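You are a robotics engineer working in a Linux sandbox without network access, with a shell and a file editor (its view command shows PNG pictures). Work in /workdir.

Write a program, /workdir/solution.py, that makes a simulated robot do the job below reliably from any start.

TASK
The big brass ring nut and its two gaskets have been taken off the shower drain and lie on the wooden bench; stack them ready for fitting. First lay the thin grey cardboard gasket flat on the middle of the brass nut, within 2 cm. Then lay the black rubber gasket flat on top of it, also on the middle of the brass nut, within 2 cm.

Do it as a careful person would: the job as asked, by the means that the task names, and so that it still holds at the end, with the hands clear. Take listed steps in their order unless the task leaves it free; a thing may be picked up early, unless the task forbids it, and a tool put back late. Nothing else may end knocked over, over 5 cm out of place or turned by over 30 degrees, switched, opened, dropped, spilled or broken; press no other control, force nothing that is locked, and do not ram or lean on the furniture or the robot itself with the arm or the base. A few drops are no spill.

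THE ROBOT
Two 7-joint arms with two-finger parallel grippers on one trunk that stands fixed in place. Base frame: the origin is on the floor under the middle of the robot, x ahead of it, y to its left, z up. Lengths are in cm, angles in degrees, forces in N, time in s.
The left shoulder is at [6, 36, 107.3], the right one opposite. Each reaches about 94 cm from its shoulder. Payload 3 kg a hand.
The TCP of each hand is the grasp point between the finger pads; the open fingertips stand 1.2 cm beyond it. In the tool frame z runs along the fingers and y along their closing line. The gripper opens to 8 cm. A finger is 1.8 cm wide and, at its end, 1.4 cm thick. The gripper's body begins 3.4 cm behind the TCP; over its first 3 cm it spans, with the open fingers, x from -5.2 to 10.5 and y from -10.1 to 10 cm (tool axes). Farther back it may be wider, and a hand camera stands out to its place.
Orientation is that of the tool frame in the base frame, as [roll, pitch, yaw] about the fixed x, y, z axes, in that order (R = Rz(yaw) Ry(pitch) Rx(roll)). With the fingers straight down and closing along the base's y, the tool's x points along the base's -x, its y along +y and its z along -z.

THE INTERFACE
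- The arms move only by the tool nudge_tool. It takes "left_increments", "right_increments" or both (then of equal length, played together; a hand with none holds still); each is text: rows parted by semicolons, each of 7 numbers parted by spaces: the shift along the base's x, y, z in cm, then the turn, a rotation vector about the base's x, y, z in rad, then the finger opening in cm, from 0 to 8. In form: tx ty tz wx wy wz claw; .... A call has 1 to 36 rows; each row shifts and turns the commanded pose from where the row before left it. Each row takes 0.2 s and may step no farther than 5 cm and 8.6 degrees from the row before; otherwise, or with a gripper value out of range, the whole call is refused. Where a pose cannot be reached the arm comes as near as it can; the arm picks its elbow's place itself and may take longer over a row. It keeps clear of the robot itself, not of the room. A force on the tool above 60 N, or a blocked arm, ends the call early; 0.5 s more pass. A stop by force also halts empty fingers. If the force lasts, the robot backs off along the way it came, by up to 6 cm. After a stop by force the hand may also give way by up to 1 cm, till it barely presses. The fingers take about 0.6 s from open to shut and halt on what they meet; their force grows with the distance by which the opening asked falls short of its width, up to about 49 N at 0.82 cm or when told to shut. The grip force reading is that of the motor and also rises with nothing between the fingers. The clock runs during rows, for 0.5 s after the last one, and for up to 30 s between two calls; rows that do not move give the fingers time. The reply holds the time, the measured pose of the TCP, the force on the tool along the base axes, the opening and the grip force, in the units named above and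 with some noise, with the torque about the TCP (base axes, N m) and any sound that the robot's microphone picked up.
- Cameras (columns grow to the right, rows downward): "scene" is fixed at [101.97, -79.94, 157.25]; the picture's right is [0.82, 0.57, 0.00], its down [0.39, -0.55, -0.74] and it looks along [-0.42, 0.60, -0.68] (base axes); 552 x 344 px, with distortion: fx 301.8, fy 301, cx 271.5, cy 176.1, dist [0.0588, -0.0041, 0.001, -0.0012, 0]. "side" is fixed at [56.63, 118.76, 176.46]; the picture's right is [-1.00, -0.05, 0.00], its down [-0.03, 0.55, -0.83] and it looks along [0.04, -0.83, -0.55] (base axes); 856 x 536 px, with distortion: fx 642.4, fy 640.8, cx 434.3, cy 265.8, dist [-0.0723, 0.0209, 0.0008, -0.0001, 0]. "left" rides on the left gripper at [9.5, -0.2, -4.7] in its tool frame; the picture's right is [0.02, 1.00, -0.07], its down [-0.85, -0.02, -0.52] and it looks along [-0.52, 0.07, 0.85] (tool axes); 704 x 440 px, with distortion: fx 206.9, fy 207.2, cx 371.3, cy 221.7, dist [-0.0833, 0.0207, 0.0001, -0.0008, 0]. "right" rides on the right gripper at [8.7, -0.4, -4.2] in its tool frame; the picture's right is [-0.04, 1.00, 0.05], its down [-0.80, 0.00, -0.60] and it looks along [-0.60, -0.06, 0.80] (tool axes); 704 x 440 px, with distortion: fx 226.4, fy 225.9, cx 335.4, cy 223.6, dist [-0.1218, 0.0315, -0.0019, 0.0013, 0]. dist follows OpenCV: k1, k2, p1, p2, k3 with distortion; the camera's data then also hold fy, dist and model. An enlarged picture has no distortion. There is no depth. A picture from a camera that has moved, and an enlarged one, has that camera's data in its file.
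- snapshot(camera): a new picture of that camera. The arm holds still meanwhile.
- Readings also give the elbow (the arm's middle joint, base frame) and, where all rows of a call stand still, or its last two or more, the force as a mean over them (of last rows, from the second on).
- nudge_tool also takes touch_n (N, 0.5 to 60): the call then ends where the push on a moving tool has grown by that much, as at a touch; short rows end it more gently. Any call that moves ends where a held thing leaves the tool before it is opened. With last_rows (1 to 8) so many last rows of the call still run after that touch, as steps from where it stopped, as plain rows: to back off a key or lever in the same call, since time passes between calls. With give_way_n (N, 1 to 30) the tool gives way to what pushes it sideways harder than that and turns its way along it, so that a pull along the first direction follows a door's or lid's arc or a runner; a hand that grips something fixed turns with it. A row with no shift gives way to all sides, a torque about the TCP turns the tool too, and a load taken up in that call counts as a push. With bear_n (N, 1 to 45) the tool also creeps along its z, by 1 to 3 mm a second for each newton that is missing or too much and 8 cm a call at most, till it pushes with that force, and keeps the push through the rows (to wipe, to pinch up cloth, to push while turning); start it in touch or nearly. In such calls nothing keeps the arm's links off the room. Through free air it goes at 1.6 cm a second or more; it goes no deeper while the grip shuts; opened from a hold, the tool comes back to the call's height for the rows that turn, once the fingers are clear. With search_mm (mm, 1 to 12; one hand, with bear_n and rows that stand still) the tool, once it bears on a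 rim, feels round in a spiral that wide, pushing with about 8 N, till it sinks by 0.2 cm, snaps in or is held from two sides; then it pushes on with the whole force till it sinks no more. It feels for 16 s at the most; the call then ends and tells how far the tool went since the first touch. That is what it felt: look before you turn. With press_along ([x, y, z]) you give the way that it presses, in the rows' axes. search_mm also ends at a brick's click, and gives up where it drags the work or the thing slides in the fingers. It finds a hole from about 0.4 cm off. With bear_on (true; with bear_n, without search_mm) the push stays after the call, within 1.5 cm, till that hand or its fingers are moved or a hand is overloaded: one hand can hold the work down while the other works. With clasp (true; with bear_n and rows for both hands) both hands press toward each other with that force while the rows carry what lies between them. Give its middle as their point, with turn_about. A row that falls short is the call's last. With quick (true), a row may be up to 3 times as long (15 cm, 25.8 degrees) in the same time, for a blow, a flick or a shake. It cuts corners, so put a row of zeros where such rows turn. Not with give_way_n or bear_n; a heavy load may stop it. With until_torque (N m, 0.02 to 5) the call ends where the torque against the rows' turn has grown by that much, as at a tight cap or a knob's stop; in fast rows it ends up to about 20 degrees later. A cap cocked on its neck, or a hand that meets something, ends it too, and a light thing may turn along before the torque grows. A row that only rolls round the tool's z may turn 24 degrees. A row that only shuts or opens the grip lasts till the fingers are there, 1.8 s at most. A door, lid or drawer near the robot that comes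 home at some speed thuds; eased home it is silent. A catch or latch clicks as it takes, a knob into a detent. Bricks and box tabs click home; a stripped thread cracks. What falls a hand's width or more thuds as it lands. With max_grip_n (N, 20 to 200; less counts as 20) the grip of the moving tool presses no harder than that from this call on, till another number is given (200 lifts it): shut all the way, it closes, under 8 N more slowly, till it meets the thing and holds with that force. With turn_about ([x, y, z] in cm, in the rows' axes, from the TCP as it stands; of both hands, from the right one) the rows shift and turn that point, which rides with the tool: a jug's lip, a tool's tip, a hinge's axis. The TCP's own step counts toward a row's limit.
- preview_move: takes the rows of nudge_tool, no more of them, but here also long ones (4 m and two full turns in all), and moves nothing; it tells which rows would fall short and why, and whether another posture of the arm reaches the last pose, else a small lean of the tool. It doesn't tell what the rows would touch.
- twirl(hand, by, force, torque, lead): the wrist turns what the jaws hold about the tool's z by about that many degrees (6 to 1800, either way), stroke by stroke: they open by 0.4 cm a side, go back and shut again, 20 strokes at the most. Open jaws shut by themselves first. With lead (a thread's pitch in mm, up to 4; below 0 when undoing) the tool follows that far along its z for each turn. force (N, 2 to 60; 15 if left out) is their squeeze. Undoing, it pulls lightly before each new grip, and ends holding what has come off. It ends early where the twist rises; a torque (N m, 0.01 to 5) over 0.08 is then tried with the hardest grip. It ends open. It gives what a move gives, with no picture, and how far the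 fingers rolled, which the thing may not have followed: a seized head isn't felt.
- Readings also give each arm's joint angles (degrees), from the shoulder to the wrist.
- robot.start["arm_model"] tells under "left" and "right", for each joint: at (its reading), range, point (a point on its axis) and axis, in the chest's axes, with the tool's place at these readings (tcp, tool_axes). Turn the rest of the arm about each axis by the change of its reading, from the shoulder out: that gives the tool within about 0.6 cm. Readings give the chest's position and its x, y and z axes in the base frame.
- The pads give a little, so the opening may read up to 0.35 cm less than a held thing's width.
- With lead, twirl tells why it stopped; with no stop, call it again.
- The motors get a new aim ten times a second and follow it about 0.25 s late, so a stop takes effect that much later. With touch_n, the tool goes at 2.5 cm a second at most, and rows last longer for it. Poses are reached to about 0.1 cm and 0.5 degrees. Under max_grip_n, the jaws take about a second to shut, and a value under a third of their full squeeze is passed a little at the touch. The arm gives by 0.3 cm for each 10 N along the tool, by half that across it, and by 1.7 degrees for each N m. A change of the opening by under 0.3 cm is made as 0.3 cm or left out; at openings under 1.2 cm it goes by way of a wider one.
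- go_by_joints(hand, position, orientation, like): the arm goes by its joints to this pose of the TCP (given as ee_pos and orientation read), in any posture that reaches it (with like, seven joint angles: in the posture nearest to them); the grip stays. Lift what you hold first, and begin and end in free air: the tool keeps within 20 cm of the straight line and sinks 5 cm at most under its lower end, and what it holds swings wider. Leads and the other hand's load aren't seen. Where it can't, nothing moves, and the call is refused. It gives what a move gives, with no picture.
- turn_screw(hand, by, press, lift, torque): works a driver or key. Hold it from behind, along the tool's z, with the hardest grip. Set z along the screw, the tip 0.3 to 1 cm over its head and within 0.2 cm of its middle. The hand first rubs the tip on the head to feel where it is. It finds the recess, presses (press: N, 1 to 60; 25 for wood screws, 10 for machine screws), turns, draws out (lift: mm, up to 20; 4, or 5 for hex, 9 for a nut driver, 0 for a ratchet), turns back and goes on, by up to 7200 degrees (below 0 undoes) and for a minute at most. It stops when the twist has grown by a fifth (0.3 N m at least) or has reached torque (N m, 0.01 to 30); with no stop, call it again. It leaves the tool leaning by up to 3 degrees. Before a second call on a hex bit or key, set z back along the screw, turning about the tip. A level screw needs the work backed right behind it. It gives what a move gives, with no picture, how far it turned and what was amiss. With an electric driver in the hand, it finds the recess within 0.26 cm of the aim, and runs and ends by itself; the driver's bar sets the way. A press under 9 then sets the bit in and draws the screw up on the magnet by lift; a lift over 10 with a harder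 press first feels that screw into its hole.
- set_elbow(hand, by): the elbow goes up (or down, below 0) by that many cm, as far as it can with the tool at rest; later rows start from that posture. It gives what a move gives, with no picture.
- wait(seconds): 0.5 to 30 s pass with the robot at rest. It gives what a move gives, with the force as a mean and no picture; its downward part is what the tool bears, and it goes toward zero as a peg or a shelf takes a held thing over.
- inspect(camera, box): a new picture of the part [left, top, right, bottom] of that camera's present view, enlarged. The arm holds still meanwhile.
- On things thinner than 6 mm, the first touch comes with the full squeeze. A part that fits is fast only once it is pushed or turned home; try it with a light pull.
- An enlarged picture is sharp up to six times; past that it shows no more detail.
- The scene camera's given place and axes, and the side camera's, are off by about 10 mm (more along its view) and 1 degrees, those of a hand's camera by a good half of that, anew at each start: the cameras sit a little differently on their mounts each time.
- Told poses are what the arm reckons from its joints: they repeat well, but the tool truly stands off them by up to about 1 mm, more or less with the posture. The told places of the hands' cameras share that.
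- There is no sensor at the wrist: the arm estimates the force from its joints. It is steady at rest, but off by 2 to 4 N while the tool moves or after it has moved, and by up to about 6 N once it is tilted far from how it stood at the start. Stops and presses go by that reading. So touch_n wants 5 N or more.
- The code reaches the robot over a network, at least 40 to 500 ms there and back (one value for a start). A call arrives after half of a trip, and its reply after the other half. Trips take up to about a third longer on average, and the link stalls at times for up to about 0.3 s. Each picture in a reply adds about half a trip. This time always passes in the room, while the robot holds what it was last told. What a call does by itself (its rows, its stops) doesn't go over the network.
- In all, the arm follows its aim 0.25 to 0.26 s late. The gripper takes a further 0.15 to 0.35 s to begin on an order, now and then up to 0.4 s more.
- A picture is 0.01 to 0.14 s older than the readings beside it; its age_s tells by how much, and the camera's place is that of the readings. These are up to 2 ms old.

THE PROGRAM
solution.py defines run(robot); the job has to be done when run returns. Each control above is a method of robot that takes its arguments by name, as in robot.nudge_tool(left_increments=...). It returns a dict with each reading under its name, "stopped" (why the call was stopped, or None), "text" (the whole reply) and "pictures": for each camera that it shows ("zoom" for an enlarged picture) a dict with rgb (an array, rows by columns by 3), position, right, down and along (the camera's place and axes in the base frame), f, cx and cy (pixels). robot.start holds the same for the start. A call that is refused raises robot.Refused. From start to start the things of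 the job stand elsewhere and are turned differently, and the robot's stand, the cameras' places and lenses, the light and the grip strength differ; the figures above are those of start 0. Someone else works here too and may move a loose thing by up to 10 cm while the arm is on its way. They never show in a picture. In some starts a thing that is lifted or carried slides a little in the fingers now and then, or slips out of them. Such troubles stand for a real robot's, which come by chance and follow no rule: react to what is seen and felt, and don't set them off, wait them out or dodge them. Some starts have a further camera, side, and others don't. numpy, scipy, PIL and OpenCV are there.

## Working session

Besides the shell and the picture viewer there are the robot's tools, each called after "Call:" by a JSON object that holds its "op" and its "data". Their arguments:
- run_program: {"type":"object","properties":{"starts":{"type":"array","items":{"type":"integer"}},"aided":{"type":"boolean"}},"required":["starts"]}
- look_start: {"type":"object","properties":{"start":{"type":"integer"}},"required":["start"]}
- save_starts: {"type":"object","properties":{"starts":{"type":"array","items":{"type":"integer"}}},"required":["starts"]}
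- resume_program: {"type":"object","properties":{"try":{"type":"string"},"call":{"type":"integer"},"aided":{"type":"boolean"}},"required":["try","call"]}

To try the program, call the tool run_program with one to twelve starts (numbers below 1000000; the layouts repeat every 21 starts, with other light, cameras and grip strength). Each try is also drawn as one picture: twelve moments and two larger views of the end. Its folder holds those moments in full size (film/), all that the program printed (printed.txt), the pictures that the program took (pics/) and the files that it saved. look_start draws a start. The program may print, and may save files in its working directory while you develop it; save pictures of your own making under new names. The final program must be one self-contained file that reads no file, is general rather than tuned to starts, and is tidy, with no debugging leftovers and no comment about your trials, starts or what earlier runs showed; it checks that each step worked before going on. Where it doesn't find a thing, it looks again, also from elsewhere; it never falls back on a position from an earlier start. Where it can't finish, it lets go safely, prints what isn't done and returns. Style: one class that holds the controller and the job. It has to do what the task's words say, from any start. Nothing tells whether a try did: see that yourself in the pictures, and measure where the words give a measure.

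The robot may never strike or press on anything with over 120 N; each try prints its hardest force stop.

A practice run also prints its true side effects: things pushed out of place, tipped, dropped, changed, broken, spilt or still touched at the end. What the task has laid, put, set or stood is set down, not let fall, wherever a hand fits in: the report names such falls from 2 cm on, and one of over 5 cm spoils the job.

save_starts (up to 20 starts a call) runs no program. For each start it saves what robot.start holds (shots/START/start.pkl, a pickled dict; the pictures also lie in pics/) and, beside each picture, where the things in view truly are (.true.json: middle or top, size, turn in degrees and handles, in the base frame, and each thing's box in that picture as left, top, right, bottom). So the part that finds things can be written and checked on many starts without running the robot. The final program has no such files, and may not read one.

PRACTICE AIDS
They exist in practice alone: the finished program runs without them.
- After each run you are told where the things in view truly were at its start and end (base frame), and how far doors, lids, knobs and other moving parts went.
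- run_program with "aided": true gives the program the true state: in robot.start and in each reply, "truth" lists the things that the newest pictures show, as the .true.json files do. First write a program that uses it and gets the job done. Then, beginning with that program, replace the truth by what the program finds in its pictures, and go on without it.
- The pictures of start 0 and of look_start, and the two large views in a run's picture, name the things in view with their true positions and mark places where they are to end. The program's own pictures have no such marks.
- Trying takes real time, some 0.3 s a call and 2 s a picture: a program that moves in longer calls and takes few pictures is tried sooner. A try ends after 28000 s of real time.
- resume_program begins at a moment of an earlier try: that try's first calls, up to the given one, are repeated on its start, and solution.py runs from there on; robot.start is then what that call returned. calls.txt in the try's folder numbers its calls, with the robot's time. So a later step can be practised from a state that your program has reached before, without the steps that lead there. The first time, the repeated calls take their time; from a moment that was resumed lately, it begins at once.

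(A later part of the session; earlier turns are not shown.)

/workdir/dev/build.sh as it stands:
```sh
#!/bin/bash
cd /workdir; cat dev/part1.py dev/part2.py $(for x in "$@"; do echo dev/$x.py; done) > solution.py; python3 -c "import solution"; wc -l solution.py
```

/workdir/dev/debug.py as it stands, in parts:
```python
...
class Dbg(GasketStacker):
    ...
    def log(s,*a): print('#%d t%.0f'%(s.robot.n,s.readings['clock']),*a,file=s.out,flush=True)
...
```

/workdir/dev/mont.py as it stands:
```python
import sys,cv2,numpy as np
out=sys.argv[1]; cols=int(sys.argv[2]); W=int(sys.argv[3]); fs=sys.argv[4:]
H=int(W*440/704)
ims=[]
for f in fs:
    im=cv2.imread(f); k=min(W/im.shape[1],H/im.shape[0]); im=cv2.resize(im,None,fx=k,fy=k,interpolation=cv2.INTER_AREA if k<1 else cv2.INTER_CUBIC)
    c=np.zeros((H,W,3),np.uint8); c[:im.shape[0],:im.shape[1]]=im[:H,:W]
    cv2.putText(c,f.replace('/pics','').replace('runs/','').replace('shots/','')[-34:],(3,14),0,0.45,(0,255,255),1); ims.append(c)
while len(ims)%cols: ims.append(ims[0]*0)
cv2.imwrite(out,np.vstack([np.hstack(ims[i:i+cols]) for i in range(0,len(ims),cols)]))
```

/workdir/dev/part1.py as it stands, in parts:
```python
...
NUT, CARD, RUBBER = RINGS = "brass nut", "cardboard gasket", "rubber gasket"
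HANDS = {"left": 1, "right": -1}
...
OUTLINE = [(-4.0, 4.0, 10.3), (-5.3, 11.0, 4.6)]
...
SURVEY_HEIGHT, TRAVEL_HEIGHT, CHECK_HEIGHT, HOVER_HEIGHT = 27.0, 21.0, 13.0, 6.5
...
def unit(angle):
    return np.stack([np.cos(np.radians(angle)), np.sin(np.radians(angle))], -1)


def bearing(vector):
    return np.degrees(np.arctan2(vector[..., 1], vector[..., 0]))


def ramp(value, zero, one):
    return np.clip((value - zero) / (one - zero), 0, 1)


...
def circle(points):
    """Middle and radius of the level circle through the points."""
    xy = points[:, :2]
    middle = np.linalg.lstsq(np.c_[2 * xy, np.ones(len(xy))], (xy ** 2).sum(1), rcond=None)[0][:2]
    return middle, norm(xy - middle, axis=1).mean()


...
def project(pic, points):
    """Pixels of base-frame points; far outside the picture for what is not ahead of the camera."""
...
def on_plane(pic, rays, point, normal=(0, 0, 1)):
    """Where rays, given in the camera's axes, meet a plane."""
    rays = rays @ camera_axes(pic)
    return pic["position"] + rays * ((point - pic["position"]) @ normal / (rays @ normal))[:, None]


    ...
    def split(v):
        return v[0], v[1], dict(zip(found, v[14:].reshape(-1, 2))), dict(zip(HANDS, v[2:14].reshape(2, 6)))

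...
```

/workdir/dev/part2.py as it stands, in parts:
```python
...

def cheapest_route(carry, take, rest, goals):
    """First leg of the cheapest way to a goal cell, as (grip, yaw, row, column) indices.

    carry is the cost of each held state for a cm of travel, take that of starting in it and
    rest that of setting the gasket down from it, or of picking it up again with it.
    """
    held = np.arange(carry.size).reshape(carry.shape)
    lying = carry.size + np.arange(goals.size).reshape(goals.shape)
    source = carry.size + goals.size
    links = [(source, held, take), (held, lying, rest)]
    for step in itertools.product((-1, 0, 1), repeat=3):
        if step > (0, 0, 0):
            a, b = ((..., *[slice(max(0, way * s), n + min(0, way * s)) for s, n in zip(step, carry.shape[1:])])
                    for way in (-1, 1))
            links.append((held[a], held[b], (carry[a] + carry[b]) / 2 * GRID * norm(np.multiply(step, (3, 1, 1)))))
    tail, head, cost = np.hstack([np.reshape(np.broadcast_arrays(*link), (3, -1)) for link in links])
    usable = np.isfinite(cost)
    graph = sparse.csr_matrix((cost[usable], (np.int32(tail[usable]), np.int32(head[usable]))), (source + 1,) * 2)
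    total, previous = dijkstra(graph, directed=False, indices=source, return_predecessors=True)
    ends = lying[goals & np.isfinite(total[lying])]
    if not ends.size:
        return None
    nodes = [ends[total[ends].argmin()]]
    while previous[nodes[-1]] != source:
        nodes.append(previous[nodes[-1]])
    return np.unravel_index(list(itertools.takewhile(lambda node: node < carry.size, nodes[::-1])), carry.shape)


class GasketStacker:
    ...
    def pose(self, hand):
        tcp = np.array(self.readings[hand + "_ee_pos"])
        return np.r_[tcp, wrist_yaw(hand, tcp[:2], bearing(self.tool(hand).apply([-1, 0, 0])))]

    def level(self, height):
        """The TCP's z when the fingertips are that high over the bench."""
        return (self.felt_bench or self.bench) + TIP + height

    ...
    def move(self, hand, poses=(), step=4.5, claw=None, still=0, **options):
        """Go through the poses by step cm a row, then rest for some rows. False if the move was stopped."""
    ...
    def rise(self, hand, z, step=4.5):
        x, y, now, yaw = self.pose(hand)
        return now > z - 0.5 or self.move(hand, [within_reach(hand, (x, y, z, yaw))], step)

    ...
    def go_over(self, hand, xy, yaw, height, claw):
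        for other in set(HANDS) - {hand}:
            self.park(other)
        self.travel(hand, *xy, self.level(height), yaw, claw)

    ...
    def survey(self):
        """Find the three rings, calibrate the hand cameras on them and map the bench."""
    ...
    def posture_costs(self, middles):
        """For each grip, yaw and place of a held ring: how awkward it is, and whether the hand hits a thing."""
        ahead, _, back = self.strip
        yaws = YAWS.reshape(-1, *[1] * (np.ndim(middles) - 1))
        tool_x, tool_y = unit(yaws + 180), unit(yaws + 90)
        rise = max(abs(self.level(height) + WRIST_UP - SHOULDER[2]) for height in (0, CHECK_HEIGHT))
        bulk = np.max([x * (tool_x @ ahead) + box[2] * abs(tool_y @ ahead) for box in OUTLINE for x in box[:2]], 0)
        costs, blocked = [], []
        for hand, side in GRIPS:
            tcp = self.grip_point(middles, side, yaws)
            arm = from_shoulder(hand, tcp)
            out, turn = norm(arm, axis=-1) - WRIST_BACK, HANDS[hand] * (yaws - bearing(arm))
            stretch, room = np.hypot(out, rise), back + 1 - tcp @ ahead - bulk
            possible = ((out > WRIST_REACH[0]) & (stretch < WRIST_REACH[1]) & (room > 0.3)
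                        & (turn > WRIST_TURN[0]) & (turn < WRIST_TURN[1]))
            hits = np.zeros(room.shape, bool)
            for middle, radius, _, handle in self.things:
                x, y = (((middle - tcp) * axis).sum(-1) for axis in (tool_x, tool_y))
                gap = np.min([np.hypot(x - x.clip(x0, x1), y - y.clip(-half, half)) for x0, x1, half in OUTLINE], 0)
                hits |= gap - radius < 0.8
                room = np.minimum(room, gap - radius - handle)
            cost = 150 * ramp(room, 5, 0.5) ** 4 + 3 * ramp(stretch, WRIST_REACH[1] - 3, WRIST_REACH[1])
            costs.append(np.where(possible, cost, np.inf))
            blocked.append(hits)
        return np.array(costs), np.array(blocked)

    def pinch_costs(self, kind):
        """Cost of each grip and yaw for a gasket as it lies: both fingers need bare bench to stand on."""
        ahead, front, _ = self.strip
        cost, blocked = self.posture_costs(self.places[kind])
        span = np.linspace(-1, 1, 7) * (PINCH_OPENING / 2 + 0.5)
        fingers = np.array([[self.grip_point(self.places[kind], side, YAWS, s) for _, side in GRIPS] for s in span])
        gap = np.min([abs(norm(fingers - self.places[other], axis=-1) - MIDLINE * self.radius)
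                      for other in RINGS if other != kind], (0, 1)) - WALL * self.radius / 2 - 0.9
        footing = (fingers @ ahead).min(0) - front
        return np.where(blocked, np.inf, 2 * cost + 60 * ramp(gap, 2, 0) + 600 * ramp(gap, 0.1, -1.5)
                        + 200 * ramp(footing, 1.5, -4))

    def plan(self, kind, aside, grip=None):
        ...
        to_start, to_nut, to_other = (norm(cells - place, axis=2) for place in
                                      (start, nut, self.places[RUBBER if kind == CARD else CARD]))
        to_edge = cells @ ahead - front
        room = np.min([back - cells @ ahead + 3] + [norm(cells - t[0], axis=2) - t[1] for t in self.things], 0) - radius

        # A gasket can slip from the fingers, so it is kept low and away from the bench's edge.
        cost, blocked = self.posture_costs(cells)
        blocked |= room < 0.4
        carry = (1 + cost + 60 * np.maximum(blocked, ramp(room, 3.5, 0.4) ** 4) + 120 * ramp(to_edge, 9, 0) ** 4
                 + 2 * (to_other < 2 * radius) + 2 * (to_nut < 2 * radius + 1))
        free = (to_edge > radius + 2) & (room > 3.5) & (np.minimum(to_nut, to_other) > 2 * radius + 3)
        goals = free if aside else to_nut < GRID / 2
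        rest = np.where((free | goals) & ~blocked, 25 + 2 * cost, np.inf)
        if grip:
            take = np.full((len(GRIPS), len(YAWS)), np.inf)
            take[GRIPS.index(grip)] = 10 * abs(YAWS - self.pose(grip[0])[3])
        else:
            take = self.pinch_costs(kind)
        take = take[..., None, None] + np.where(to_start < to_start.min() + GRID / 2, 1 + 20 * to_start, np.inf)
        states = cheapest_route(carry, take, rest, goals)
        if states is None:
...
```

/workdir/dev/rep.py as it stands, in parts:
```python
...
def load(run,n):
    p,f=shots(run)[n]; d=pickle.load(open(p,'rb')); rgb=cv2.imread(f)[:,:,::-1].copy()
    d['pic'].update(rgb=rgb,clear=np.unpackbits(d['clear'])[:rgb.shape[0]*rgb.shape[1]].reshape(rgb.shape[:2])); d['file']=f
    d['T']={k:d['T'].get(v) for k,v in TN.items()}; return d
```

View /workdir/dev/m.png

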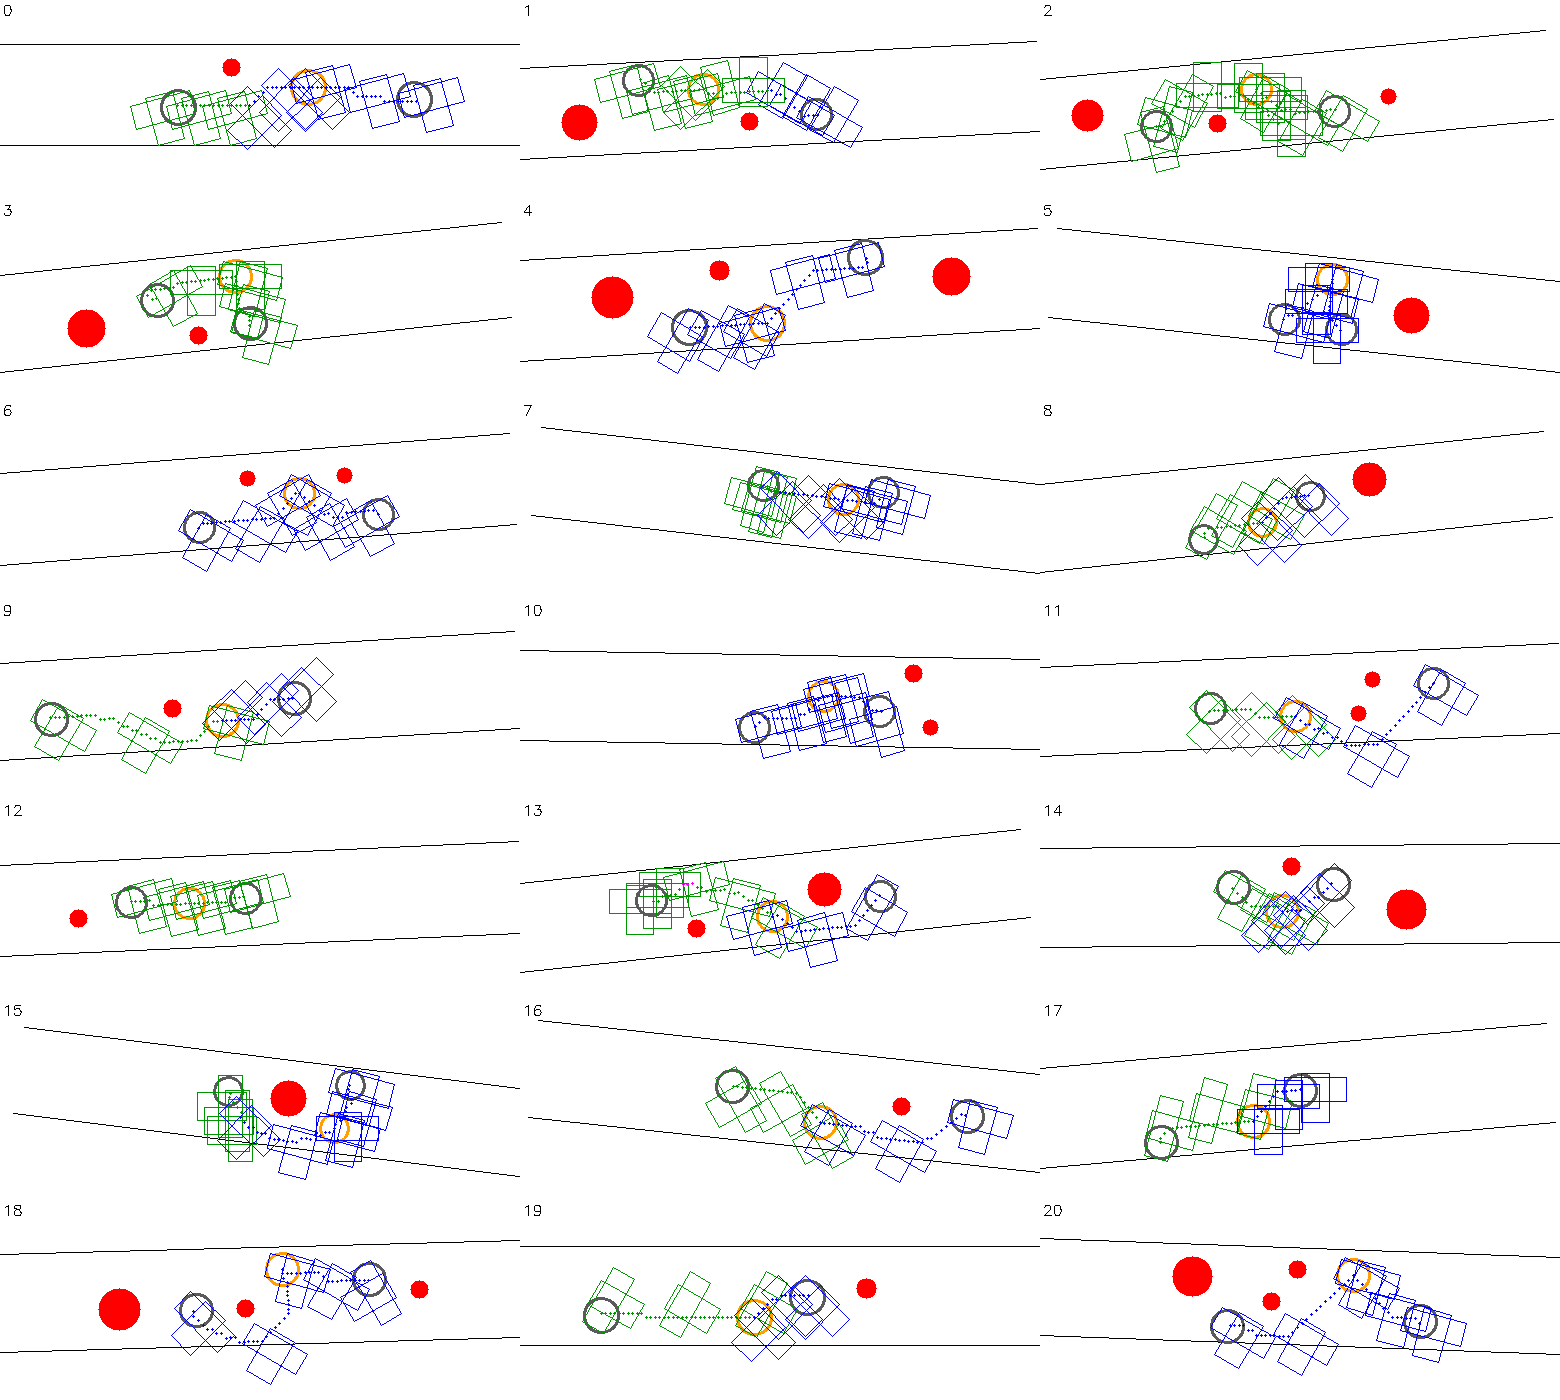

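```bash
cd /workdir; cat > dev/ed.py <<'E'
class F:
    def __init__(s,n): s.n='/workdir/dev/'+n; s.p=open(s.n).read()
    def rep(s,a,b):
        assert s.p.count(a)==1,(s.p.count(a),a)
        s.p=s.p.replace(a,b); open(s.n,'w').write(s.p)
E
python3 - <<'E'
import sys; sys.path.insert(0,'dev'); from ed import F
f=F('part2.py')
f.rep("def cheapest_route(",'''def caution(room, ample):
    """A cost that rises steeply as the room shrinks from ample to none."""
    return 150 * ramp(room, ample, 0) ** 6


def cheapest_route(''')
f.rep("150 * ramp(room, 5, 0.5) ** 4 + 3 * ramp(stretch,","caution(room, 6) + 2 * ramp(stretch,")
f.rep("60 * np.maximum(blocked, ramp(room, 3.5, 0.4) ** 4) + 120 * ramp(to_edge, 9, 0) ** 4","300 * blocked + caution(room, 4) + caution(to_edge, 11)")
f.rep("np.inf, 2 * cost + 60","np.inf, 6 * cost + 60"); f.rep("25 + 2 * cost","40 + 6 * cost")
E
dev/build.sh debug;  python3 dev/offline.py 1 2 9 11 13 15 18 | sed 's/\[.*\]//' | cut -c1-200
```

```text
944 solution.py
1  card l+1 yaw 15..15 top 1 edge 19.6 | rubb r+1 yaw 150..150 top 0 edge 9.1 | rubb l-1 yaw -180..-135 top 1 edge 18.1
2  card l-1 yaw -75..-120 top 0 edge 10.5 | card l+1 yaw -180..-195 top 1 edge 7.5 | card l-1 yaw 0..0 top 1 edge 7.5 | rubb l-1 yaw -30..-30 top 1 edge 10.5
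9  card l+1 yaw 30..30 top 1 edge 2.7 | rubb r-1 yaw 30..30 top 2 edge 8.7
11  card l-1 yaw -45..-45 top 1 edge 9.6 | rubb r-1 yaw -30..-30 top 1 edge -0.9
13  card l-1 yaw -120..-135 top 0 edge 18.5 | card l+1 yaw -180..-105 top 1 edge 9.5 | rubb r+1 yaw 45..15 top 1 edge 3.5
15  card l-1 yaw -90..-90 top 0 edge 8.0 | card r-1 yaw -45..-15 top 1 edge 3.5 | rubb r-1 yaw -15..-15 top 1 edge 8.0
18  card r-1 yaw -45..-15 top 1 edge 2.6 | rubb r-1 yaw -60..-15 top 2 edge 20.6
```

Call:
{"op": "run_program", "data": {"starts": [106,107,108,109,111,112,114,116], "aided": true}}

```text
start 106: the program ran to its end; ended at 339 s after 163 calls; force stops 0; side effects: none; picture: runs/015_start106/film.png
truly, at the start (base frame, cm): cardboard gasket middle [77.7, 47.1, 73.7], turned -119.0 degrees; brass lock nut middle [74.5, 25.3, 74.2], turned 135.0 degrees; flat rubber gasket middle [66.3, -12.2, 73.8], turned -113.0 degrees; long pvc pipe middle [63.9, 10.1, 80.8], turned 47.0 degrees; lid middle [63.6, 66.4, 83.7], turned -104.0 degrees; washing soda tub middle [63.6, 66.4, 78.7], turned -104.0 degrees
truly, at the end (base frame, cm): cardboard gasket middle [74.8, 25.4, 74.9], turned -113.0 degrees; brass lock nut middle [74.5, 25.3, 74.2], turned 135.0 degrees; flat rubber gasket middle [74.5, 25.2, 75.1], turned -82.0 degrees; lid middle [63.6, 66.4, 83.7], turned -104.0 degrees; washing soda tub middle [63.6, 66.4, 78.7], turned -104.0 degrees
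The cardboard gasket lies flat, 0.4 cm from the middle of the nut.
The rubber gasket lies flat, 0.5 cm from the middle of the nut.

start 107: the program ran to its end; ended at 326 s after 129 calls; force stops 0; side effects: none; picture: runs/015_start107/film.png
truly, at the start (base frame, cm): cardboard gasket middle [58.2, 48.0, 74.0], turned 42.0 degrees; brass lock nut middle [70.3, 14.4, 74.5], turned 69.0 degrees; flat rubber gasket middle [63.2, -11.4, 74.0], turned -122.0 degrees; medium pvc pipe middle [58.9, 27.5, 79.6], turned 111.0 degrees; long pvc pipe middle [67.9, -29.5, 81.0], turned -36.0 degrees
truly, at the end (base frame, cm): cardboard gasket middle [70.4, 14.3, 75.2], turned -34.0 degrees; brass lock nut middle [70.3, 14.4, 74.5], turned 69.0 degrees; flat rubber gasket middle [70.2, 14.2, 75.4], turned -125.0 degrees; measuring jug middle [61.9, 72.2, 80.7], turned 89.0 degrees
The cardboard gasket lies flat, 0.0 cm from the middle of the nut.
The rubber gasket lies flat, 0.2 cm from the middle of the nut.

start 108: the program ran to its end; ended at 164 s after 76 calls; force stops 0; side effects: none; picture: runs/015_start108/film.png
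truly, at the start (base frame, cm): cardboard gasket middle [68.7, 34.2, 80.3], turned 123.0 degrees; brass lock nut middle [76.8, 8.1, 80.9], turned 102.0 degrees; flat rubber gasket middle [61.0, 3.0, 80.4], turned -101.0 degrees; long pvc pipe middle [57.1, 20.4, 87.9], turned -30.0 degrees; measuring jug middle [58.4, 58.9, 87.4], turned 147.0 degrees
truly, at the end (base frame, cm): cardboard gasket middle [76.8, 8.2, 81.6], turned 93.0 degrees; brass lock nut middle [76.7, 8.1, 80.9], turned 102.0 degrees; flat rubber gasket middle [76.7, 8.0, 81.9], turned -105.0 degrees; measuring jug middle [58.4, 58.9, 87.4], turned 147.0 degrees
The cardboard gasket lies flat, 0.6 cm from the middle of the nut.
The rubber gasket lies flat, 0.8 cm from the middle of the nut.

start 109: the program ran to its end; ended at 181 s after 71 calls; force stops 0; side effects: none; picture: runs/015_start109/film.png
truly, at the start (base frame, cm): cardboard gasket middle [37.0, 29.9, 84.9], turned -73.0 degrees; brass lock nut middle [38.2, 4.2, 85.5], turned 5.0 degrees; flat rubber gasket middle [60.2, -28.5, 85.0], turned 1.0 degrees; long pvc pipe middle [55.8, 20.3, 92.9], turned 23.0 degrees; lid middle [47.1, 55.7, 96.2], turned -30.0 degrees; washing soda tub middle [47.1, 55.7, 90.6], turned -30.0 degrees; measuring jug middle [52.3, -56.8, 93.0], turned 165.0 degrees; steel drain strainer middle [88.6, 13.2, 97.2], turned -124.0 degrees; brass shower drain middle [88.6, 13.2, 94.4], turned -124.0 degrees
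truly, at the end (base frame, cm): cardboard gasket middle [38.0, 3.3, 86.3], turned -75.0 degrees; brass lock nut middle [38.2, 4.2, 85.5], turned 5.0 degrees; flat rubber gasket middle [38.2, 4.2, 86.5], turned 2.0 degrees; lid middle [47.1, 55.7, 96.2], turned -30.0 degrees; washing soda tub middle [47.1, 55.7, 90.6], turned -30.0 degrees; measuring jug middle [52.3, -56.8, 93.0], turned 165.0 degrees; flat screwdriver middle [74.1, 68.7, 86.4], turned -10.0 degrees
The cardboard gasket lies flat, 1.1 cm from the middle of the nut.
The rubber gasket lies flat, 0.1 cm from the middle of the nut.

start 111: the program ran to its end; ended at 194 s after 88 calls; force stops 0; side effects: none; picture: runs/015_start111/film.png
truly, at the start (base frame, cm): cardboard gasket middle [60.4, 20.2, 76.2], turned 157.0 degrees; brass lock nut middle [71.7, -13.4, 76.8], turned -105.0 degrees; flat rubber gasket middle [64.8, -39.5, 76.3], turned -44.0 degrees; long pvc pipe middle [78.1, -28.3, 83.5], turned -40.0 degrees; medium pvc pipe middle [76.4, 4.3, 82.0], turned -107.0 degrees
truly, at the end (base frame, cm): cardboard gasket middle [71.9, -13.5, 77.5], turned 158.0 degrees; brass lock nut middle [71.7, -13.4, 76.8], turned -105.0 degrees; flat rubber gasket middle [71.8, -13.1, 77.7], turned -43.0 degrees
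The cardboard gasket lies flat, 0.3 cm from the middle of the nut.
The rubber gasket lies flat, 0.3 cm from the middle of the nut.

start 112: the program ran to its end; ended at 179 s after 92 calls; force stops 0; side effects: none; picture: runs/015_start112/film.png
truly, at the start (base frame, cm): cardboard gasket middle [79.3, 5.6, 75.6], turned -18.0 degrees; brass lock nut middle [74.7, -21.2, 76.1], turned -147.0 degrees; flat rubber gasket middle [77.0, -34.6, 75.7], turned 80.0 degrees
truly, at the end (base frame, cm): cardboard gasket middle [74.8, -21.3, 76.8], turned -17.0 degrees; brass lock nut middle [74.7, -21.2, 76.1], turned -147.0 degrees; flat rubber gasket middle [74.8, -21.1, 77.1], turned 79.0 degrees
The cardboard gasket lies flat, 0.3 cm from the middle of the nut.
The rubber gasket lies flat, 0.2 cm from the middle of the nut.

start 114: the program ran to its end; ended at 144 s after 66 calls; force stops 0; side effects: none; picture: runs/015_start114/film.png
truly, at the start (base frame, cm): cardboard gasket middle [59.9, 69.7, 80.8], turned 19.0 degrees; brass lock nut middle [59.4, 12.7, 81.4], turned -128.0 degrees; flat rubber gasket middle [66.9, -11.5, 80.9], turned -18.0 degrees; long pvc pipe middle [63.6, 29.1, 88.5], turned -129.0 degrees
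truly, at the end (base frame, cm): cardboard gasket middle [59.2, 12.7, 82.1], turned 32.0 degrees; brass lock nut middle [59.4, 12.7, 81.4], turned -128.0 degrees; flat rubber gasket middle [59.7, 12.6, 82.4], turned -17.0 degrees
The cardboard gasket lies flat, 0.5 cm from the middle of the nut.
The rubber gasket lies flat, 0.3 cm from the middle of the nut.

start 116: the program ran to its end; ended at 132 s after 66 calls; force stops 0; side effects: none; picture: runs/015_start116/film.png
truly, at the start (base frame, cm): cardboard gasket middle [64.5, 30.0, 75.6], turned 146.0 degrees; brass lock nut middle [62.0, 1.4, 76.1], turned -169.0 degrees; flat rubber gasket middle [73.1, -44.6, 75.7], turned 137.0 degrees; medium pvc pipe middle [63.0, -19.4, 81.3], turned 31.0 degrees; long pvc pipe middle [74.1, -23.9, 82.7], turned 21.0 degrees
truly, at the end (base frame, cm): cardboard gasket middle [62.1, 1.1, 76.8], turned 146.0 degrees; brass lock nut middle [62.0, 1.4, 76.1], turned -169.0 degrees; flat rubber gasket middle [61.8, 1.7, 77.0], turned 138.0 degrees
The cardboard gasket lies flat, 0.4 cm from the middle of the nut.
The rubber gasket lies flat, 0.4 cm from the middle of the nut.
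```

```bash
cd /workdir; cat > dev/sum.py <<'E'
import sys,glob,re
for run in sorted(sum([glob.glob(f'/workdir/runs/{a}*') for a in sys.argv[1:]],[])):
    o=[]
    for l in open(run+'/log.txt'):
        n=l.split()[0] if l.split() else ''
        if ' PLAN ' in l: o.append('\n  '+n+' '+re.sub(r"[\(\)', ]",'',re.search(r'PLAN (.*?\))',l)[1])+' e'+l.split()[-3]+(' HIGH' if float(l.split()[-5])>3 else ''))
        elif ' see@' in l:
            at=re.search(r'see(@\S+)',l)[1]
            for part in l.split(at)[1].split('|'):
                e=re.search(r'err (\S+)',part); k=part.split()[0]; sl=re.search(r' s(\d\.\d+)',part); ti=re.search(r'tilt(\d+)',part)
                if 'MISSING' in part: o.append(f'{n}{at}:{k}-MISSING')
                elif e and float(e[1])>0.45 and 'held' not in k: o.append(f'{n}{at}:{k}-err{e[1]}')
                elif sl and float(sl[1])>0.1 and 'held' not in k and (not ti or int(ti[1])<4): o.append(f'{n}{at}:{k}-slope{sl[1]}')
        elif 'STOP' in l: o.append(n+(' LOST' if 'held thing' in l else ' STOP'+l.split('):')[1][:60])+'@'+re.search(r'\[\S+ \S+ (\S+),',l)[1])
        elif 'SHORT' in l:
            a,b=[eval(x) for x in re.findall(r'\[.*?\]',l)[:2]]
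            if max(abs(x-y) for x,y in zip(a,b))>0.65: o.append(f'{n} SHORT{a}{b}')
        elif 'MISS' in l: o.append(l.strip())
        elif 'NUDGE' in l or ' map ' in l and o: o.append('\n  '+l.strip()[:60])
        elif 'sag' in l and float(l.split()[-1])>1: o.append('sag'+l.split()[-1])
        elif not l.startswith('#') or 'Traceback' in l: o.append(l)
    print(run.split('/')[-1],*o)
E
python3 dev/sum.py 015
```

```text
015_start106 
  #32 cardleft1 e19.7 #39 t86   pinch MISS z 74.80 w 1.44 g 0.1 
  #42 cardleft1 e19.8 #52 LOST@2.9 
  #55 cardleft1 e19.8 #65 LOST@2.9 
  #68 cardleft1 e19.8 
  #83 rubbright1 e9.3 #94 LOST@5.0 
  #97 rubbleft-1 e18.3 #101 STOP the force on the tool changed by as much as was asked; the @9.5 
  #131 t268 map z 73.36 R 5.11 {'bras': [74.4, 25.3], 'card':  
  #131 rubbleft1 e17.6 sag4.0 
  #144 rubbleft-1 e17.7 sag3.2 #161@13:rubb-err0.48
015_start107 
  #32 cardleft-1 e10.3 
  #45 cardleft1 e19.5 #53 t128   pinch MISS z 75.15 w 1.3 g 0.0 
  #56 cardleft-1 e19.3 #71@13:bras-MISSING #71@13:rubb-err0.62 #74@27:bras-MISSING #76@27:bras-MISSING #78@27:bras-MISSING #80@27:bras-MISSING #82@27:bras-MISSING #84@27:bras-MISSING #87@27:bras-MISSING #89@27:bras-MISSING #92@27:bras-MISSING #94@27:bras-MISSING 
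  #97 rubbleft-1 e10.5 #107 LOST@5.0 #110@13:bras-err0.68 
  #110 rubbleft-1 e10.0 sag3.2
015_start108 
  #32 cardleft-1 e18.7 
  #46 rubbleft-1 e6.6 sag3.5 #63@13:rubb-err0.62 
  #63 t136 NUDGE rubb 0.7 #74@13:card-err0.54 #74@13:rubb-err0.72
015_start109 
  #32 cardright-1 e7.6 #47@13:card-MISSING #51@27:rubb-err0.99 
  #51 rubbright1 e7.2 sag6.6
015_start111 
  #32 cardright-1 e7.0 #40 t93   pinch MISS z 77.31 w 1.12 g 2.9 
  #43 cardright-1 e7.0 #51 t117   pinch MISS z 77.35 w 1.12 g 2.6 
  #54 cardright-1 e7.0 
  #69 rubbright1 e7.0 sag3.2
015_start112 
  #32 cardleft-1 e17.1 
  #45 cardright-1 e17.1 #55 LOST@1.5 
  #58 cardright-1 e17.3 
  #73 rubbright-1 e17.2 sag3.2
015_start114 
  #32 cardleft-1 e2.3 
  #46 rubbright-1 e8.2 sag3.2
015_start116 
  #32 cardleft-1 e9.5 
  #46 rubbright1 e-1.1 sag3.2
```

```bash
cd /workdir; grep -h -E "pinch|map z" runs/015_start{106,107,111,109}/log.txt | cut -c1-60; grep -E "^#(97|101) " runs/015_start106/log.txt | cut -c1-250; head -1 runs/015_start106/log.txt; sed -n 36,42p runs/015_start106/calls.txt | cut -c1-330; grep -E "^#(63|74) " runs/015_start108/log.txt;  grep -E "^#(4[3-9]|5.|6.) " runs/015_start109/log.txt | cut -c1-250
```

```text
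#32 t54 map z 73.36 R 5.11 {'bras': [74.5, 25.2], 'card': [7
#39 t86   pinch MISS z 74.80 w 1.44 g 0.1
#50 t108   pinch ok z 74.81 w 1.11 g 19.1
#63 t132   pinch ok z 74.82 w 1.11 g 15.7
#76 t156   pinch ok z 74.79 w 1.08 g 25.0
#92 t190   pinch ok z 74.86 w 1.11 g 19.0
#131 t268 map z 73.36 R 5.11 {'bras': [74.4, 25.3], 'card': 
#138 t293   pinch ok z 74.84 w 1.11 g 18.9
#152 t322   pinch ok z 74.80 w 1.08 g 32.5
#32 t60 map z 73.54 R 5.09 {'bras': [70.2, 14.4], 'card': [5
#39 t93   pinch ok z 75.13 w 1.09 g 18.5
#53 t128   pinch MISS z 75.15 w 1.3 g 0.0
#64 t154   pinch ok z 75.17 w 1.09 g 30.4
#105 t277   pinch ok z 75.14 w 1.12 g 17.7
#118 t306   pinch ok z 75.15 w 1.12 g 16.2
#32 t55 map z 76.04 R 5.21 {'bras': [71.7, -13.3], 'card': [
#40 t93   pinch MISS z 77.31 w 1.12 g 2.9
#51 t117   pinch MISS z 77.35 w 1.12 g 2.6
#62 t146   pinch ok z 77.33 w 1.12 g 3.2
#77 t176   pinch ok z 77.33 w 1.16 g 12.5
#32 t62 map z 84.57 R 5.76 {'bras': [38.4, 4.2], 'card': [37
#40 t102   pinch ok z 86.06 w 1.24 g 19.9
#59 t156   pinch ok z 86.04 w 1.24 g 18.5
#97 t196   see@13 rubb [74.4, 4.1] s0.02 sc0.93 [err 0.01 h0.1 tilt0]
#97 t196 PLAN rubb  ('left', -1) 15 [74.2, 4.3, 0.0, -180.0] -> [74.6, 25.3, 1.4, -120.0] top 1 edge 18.3 cpu 0.1
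#101 t215   STOP stopped in row 26 (left hand): the force on the tool changed by as much as was asked; the  [74.5, 8.7, 9.5, -179.5] w 2.37 g 0.1 {'touch_n': 10}
#32 t54 map z 73.36 R 5.11 {'bras': [74.5, 25.2], 'card': [77.6, 47.1], 'rubb': [66.3, -12.3]} strip [3.0, 56.0, 86.0] [[64.2, 10.2, 3.0, 15.2, 0.0], [63.2, 66.0, 6.2, 11.0, 0.0]] cpu 8.0
36 76.9 s nudge_tool
37 81.1 s nudge_tool
38 82.3 s nudge_tool
39 85.5 s nudge_tool
40 87.1 s nudge_tool
41 89.1 s nudge_tool
42 89.2 s snapshot
#63 t136   see@13 bras [76.7, 8.2] s0.00 sc0.44 [err 0.13 h0.7 tilt0] | card [76.9, 8.4] s0.03 sc0.00 [err 0.15 h1.3 tilt0] | rubb [77.4, 8.2] s0.17 sc0.61 [err 0.62 h1.7 tilt0]
#63 t136 NUDGE rubb 0.7
#74 t158   see@13 bras [76.7, 8.3] s0.00 sc0.42 [err 0.18 h0.7 tilt0] | card [76.9, 7.7] s0.03 sc0.00 [err 0.54 h1.3 tilt0] | rubb [77.3, 7.7] s0.03 sc0.50 [err 0.72 h1.7 tilt0]
#43 t107   see@3 bras [38.2, 4.2] s0.00 sc0.46 [err 0.03 h0.6 tilt0] | card(held) [38.4, 4.1] s0.01 sc0.00 [err 0.06 h2.9 tilt1]
#43 t107   set_down sag 0.6
#47 t113   see@13 bras [38.0, 4.3] s0.00 sc0.39 [err 0.23 h0.6 tilt0] | card MISSING [38.4, 4.1] s0.01 sc0.37 [err 0.26 h1.4 tilt0]
#51 t128   see@27 card [38.4, 4.2] s0.02 sc0.56 [err 0.27 h1.4 tilt0] | rubb [60.3, -27.5] s0.04 sc0.76 [err 0.99 h0.1 tilt0]
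#51 t128 PLAN rubb  ('right', 1) 24 [59.5, -27.5, 0.0, 15.0] -> [38.0, 4.3, 1.6, 15.0] top 2 edge 7.2 cpu 0.2
#55 t145   see@7 rubb [60.3, -28.4] s0.05 sc0.75 [err 0.13 h0.1 tilt0]
#59 t156   pinch ok z 86.04 w 1.24 g 18.5
#65 t164   see@9 bras [38.2, 4.3] s0.00 sc0.00 [err 0.09 h0.7 tilt0] | card [38.4, 4.4] s0.02 sc0.35 [err 0.35 h1.5 tilt0] | rubb(held) [38.0, 4.3] s0.05 sc0.00 [err 1.00 h7.7 tilt42]
#65 t164   set_down sag 6.6
#69 t174   see@13 bras [38.4, 4.3] s0.00 sc0.00 [err 0.21 h0.7 tilt0] | card [38.2, 3.2] s0.02 sc0.00 [err 0.18 h1.5 tilt0] | rubb [38.4, 4.4] s0.04 sc0.80 [err 0.26 h1.7 tilt0]
```

```bash
cd /workdir; cat > dev/show.py <<'E'
import sys; sys.path.insert(0,'dev'); from rep import *; from solution import *
ims=[]
for a in sys.argv[1:]:
    r,s,n=a.split(':'); d=load(f'{r}_start{s}',int(n)); im=d['pic']['rgb'][:,:,::-1].copy(); pic=d['pic']
    for k,(sc,rays) in pic['sights'].items():
        for q in project(pic,on_plane(pic,rays,[0,0,d['bench']])): cv2.circle(im,tuple(map(int,q)),1,{NUT:(255,0,0),CARD:(0,255,0),RUBBER:(0,0,255)}[k],-1)
    cv2.putText(im,a,(5,20),0,0.6,(0,0,255),2); ims.append(im)
if len(ims)%2: ims.append(ims[0]*0)
cv2.imwrite('dev/m.png',np.vstack([np.hstack(ims[i:i+2]) for i in range(0,len(ims),2)]))
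E
python3 dev/show.py 015:107:71 015:107:74 015:108:63 015:109:47
```

```text
(no output)
```

View /workdir/dev/m.png

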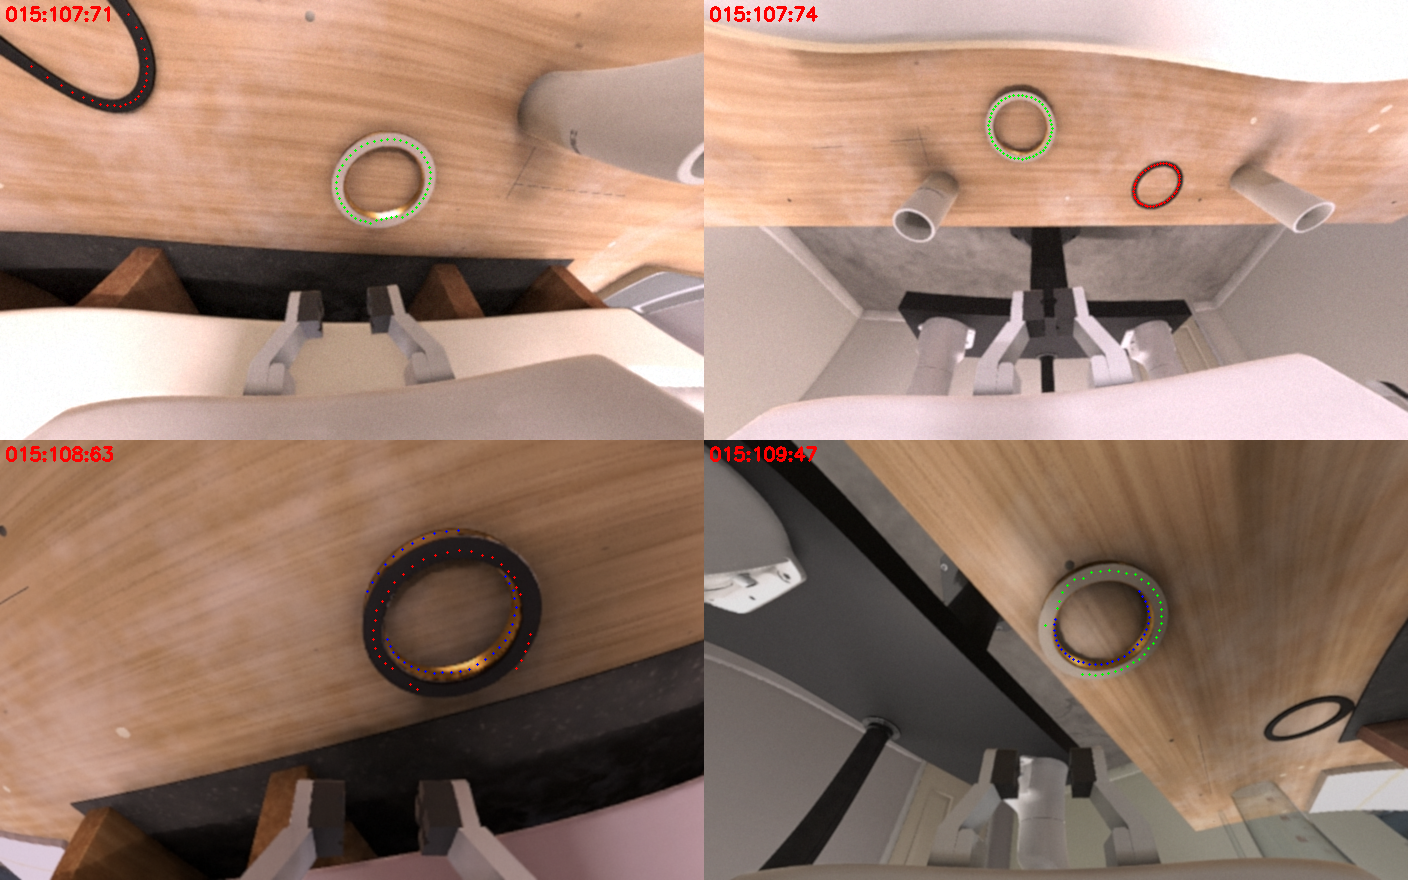

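```bash
cd /workdir; cat > solution.py <<'E'
def run(robot):
    print({k:v for k,v in robot.start.items() if k.startswith('left')})
    for c in ('scene','left','side'):
        try: robot.snapshot(camera=c)
        except Exception as e: print(e)
    r=robot.nudge_tool(left_increments=';'.join(['0 0 -0.1 0 0 0 2.4']*10),touch_n=8); print(r['text'][:600])
E
```

```text
(no output)
```

Call:
{"op": "resume_program", "data": {"try": "015_start106", "call": 101}}

```text
start 106: the program ran to its end; ended at 217 s after 4 calls; force stops 0; side effects: flat rubber gasket was let fall 4 cm into its place; picture: runs/016_start106/film.png
truly, at the start (base frame, cm): cardboard gasket middle [77.7, 47.1, 73.7], turned -119.0 degrees; brass lock nut middle [74.5, 25.3, 74.2], turned 135.0 degrees; flat rubber gasket middle [66.3, -12.2, 73.8], turned -113.0 degrees; long pvc pipe middle [63.9, 10.1, 80.8], turned 47.0 degrees; lid middle [63.6, 66.4, 83.7], turned -104.0 degrees; washing soda tub middle [63.6, 66.4, 78.7], turned -104.0 degrees
truly, at the end (base frame, cm): cardboard gasket middle [74.7, 25.5, 74.9], turned -114.0 degrees; brass lock nut middle [74.5, 25.3, 74.2], turned 135.0 degrees; flat rubber gasket middle [74.4, 4.1, 73.8], turned -112.0 degrees; long pvc pipe middle [63.9, 10.1, 80.8], turned 47.0 degrees; brass shower drain middle [107.6, 8.6, 85.1], turned -110.0 degrees; steel drain strainer middle [108.7, 8.6, 87.4], turned -110.0 degrees
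{'left_ee_pos': [74.48, 8.64, 84.34], 'left_orientation': [179.8, -1.1, 0.5], 'left_contact_force': [-1.6, 0.0, 1.1], 'left_moment': [0.14, -0.03, -0.05], 'left_width': 2.37, 'left_grasp_force': 0.0, 'left_joint angles': [8.3, 50.4, 18.1, 78.7, -17.8, 52.5, -148.7], 'left_elbow': [34.71, 29.19, 121.42], "left joints allow a turn about the tool's z of": [70.0, -300.0]}
clock: 216.9
left_ee_pos: [74.48, 8.64, 84.32]
left_orientation: [180.0, -1.1, 0.5]
left_contact_force: [-2.1, -0.4, 2.0]
left_moment: [0.14, -0.08, 0.03]
left_width: 2.37
left_grasp_force: 0.1
left_joint angles: [8.4, 50.5, 18.0, 78.7, -17.9, 52.5, -148.5]
left_elbow: [34.71, 29.19, 121.42]
right_ee_pos: [38.04, -61.84, 101.55]
right_orientation: [180.0, 0.1, 179.8]
right_contact_force: [-2.0, 0.3, 0.2]
right_moment: [-0.39, -0.23, 0.15]
right_width: 2.4
right_grasp_force: 0.0
right_joint angles: [-26.9, -19.9, -11.9, 148.3, -5.1, 51.3, -34.7]
right_elbow: [2.41, -36.1, 139.79]
left joints al
```

```bash
cd /workdir; dev/build.sh; d=$(ls -d runs/016*); ls $d/pics; python3 dev/mont.py dev/m.png 2 800 $(ls $d/pics/*.png | grep -v 000_ | head -4)
```

```text
894 solution.py
128_scene.json
128_scene.png
129_left.json
129_left.png
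130_side.json
130_side.png
```

View /workdir/dev/m.png

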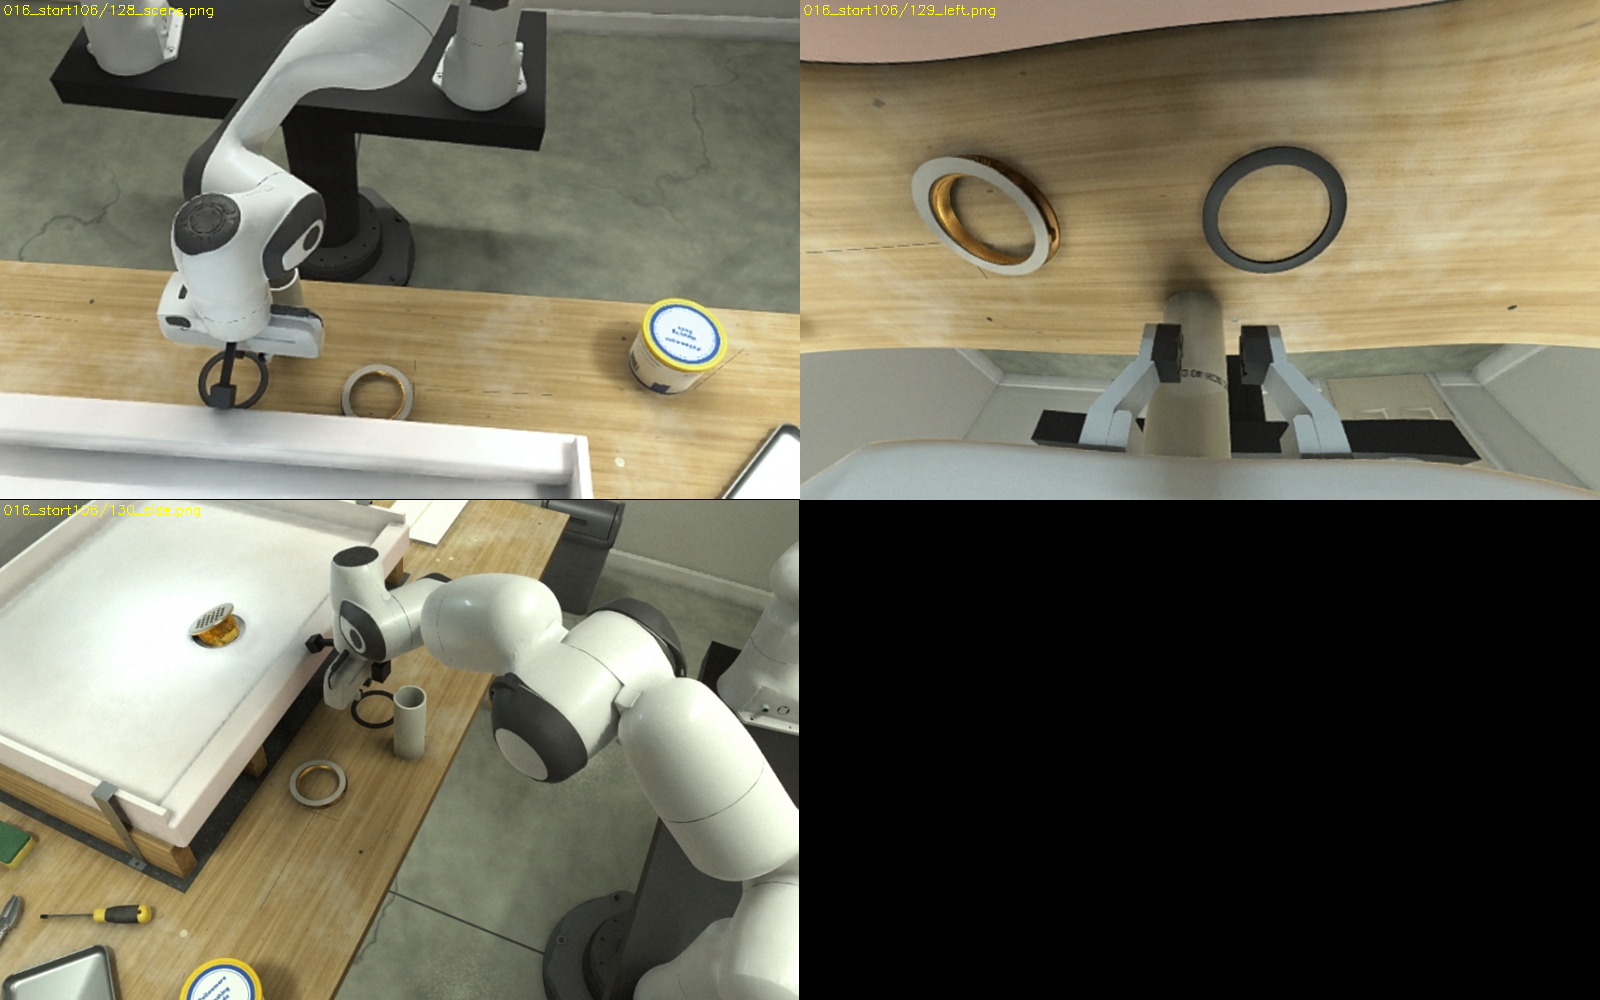

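```bash
cd /workdir; cat > dev/exp2.py <<'E'

def run(robot):
    s=Dbg(robot); s.survey(); ahead,front,back=s.strip; along=np.array([-ahead[1],ahead[0]])
    ys=np.arange(-20,21,2.); P=[ahead*(back-14)+along*y for y in ys]
    P=[p+along*(-( (ahead*(back-14))[1])) for p in P]
    p=max(P,key=lambda p:min([norm(p-t[0])-t[1] for t in s.things]+[22])+0.05*abs(p[1]))
    s.log('at',p,[norm(p-t[0])-t[1] for t in s.things]); h='left' if p[1]>0 else 'right'
    s.go_over(h,p,0,TRAVEL_HEIGHT,0.5); out=[]
    cam=np.array(robot.start['pictures'][h]['position'])-robot.start[h+'_ee_pos'] if h in robot.start['pictures'] else None
    for yaw,ht in [(0,10)]+[(HANDS[h]*y,3) for y in (60,45,30,15,0,-15,-30,-45,-60,-75,-90,-105,-120,-150,-180)]:
        s.move(h,[(*p,s.level(ht),yaw)],2.5)
        b=max(x*(unit(yaw+180)@ahead)+bx[2]*abs(unit(yaw+90)@ahead) for bx in OUTLINE for x in bx[:2]) if ht==3 else 0.9
        q=p+ahead*(14-b+4)
        free=s.move(h,[(*q,s.level(ht),yaw)],0.4,touch_n=7)
        out.append('%d:%s%.1f(%+.1f)'%(yaw-bearing(ahead),'free' if free else '',back-s.pose(h)[:2]@ahead,back-s.pose(h)[:2]@ahead-b))
        s.move(h,[(*p,s.level(ht),yaw)],2.5)
    print(h,np.round(cam,1) if cam is not None else '','R %.2f'%s.radius,*out)
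    s.rise(h,s.level(22))
E
dev/build.sh debug exp2
```

```text
962 solution.py
```

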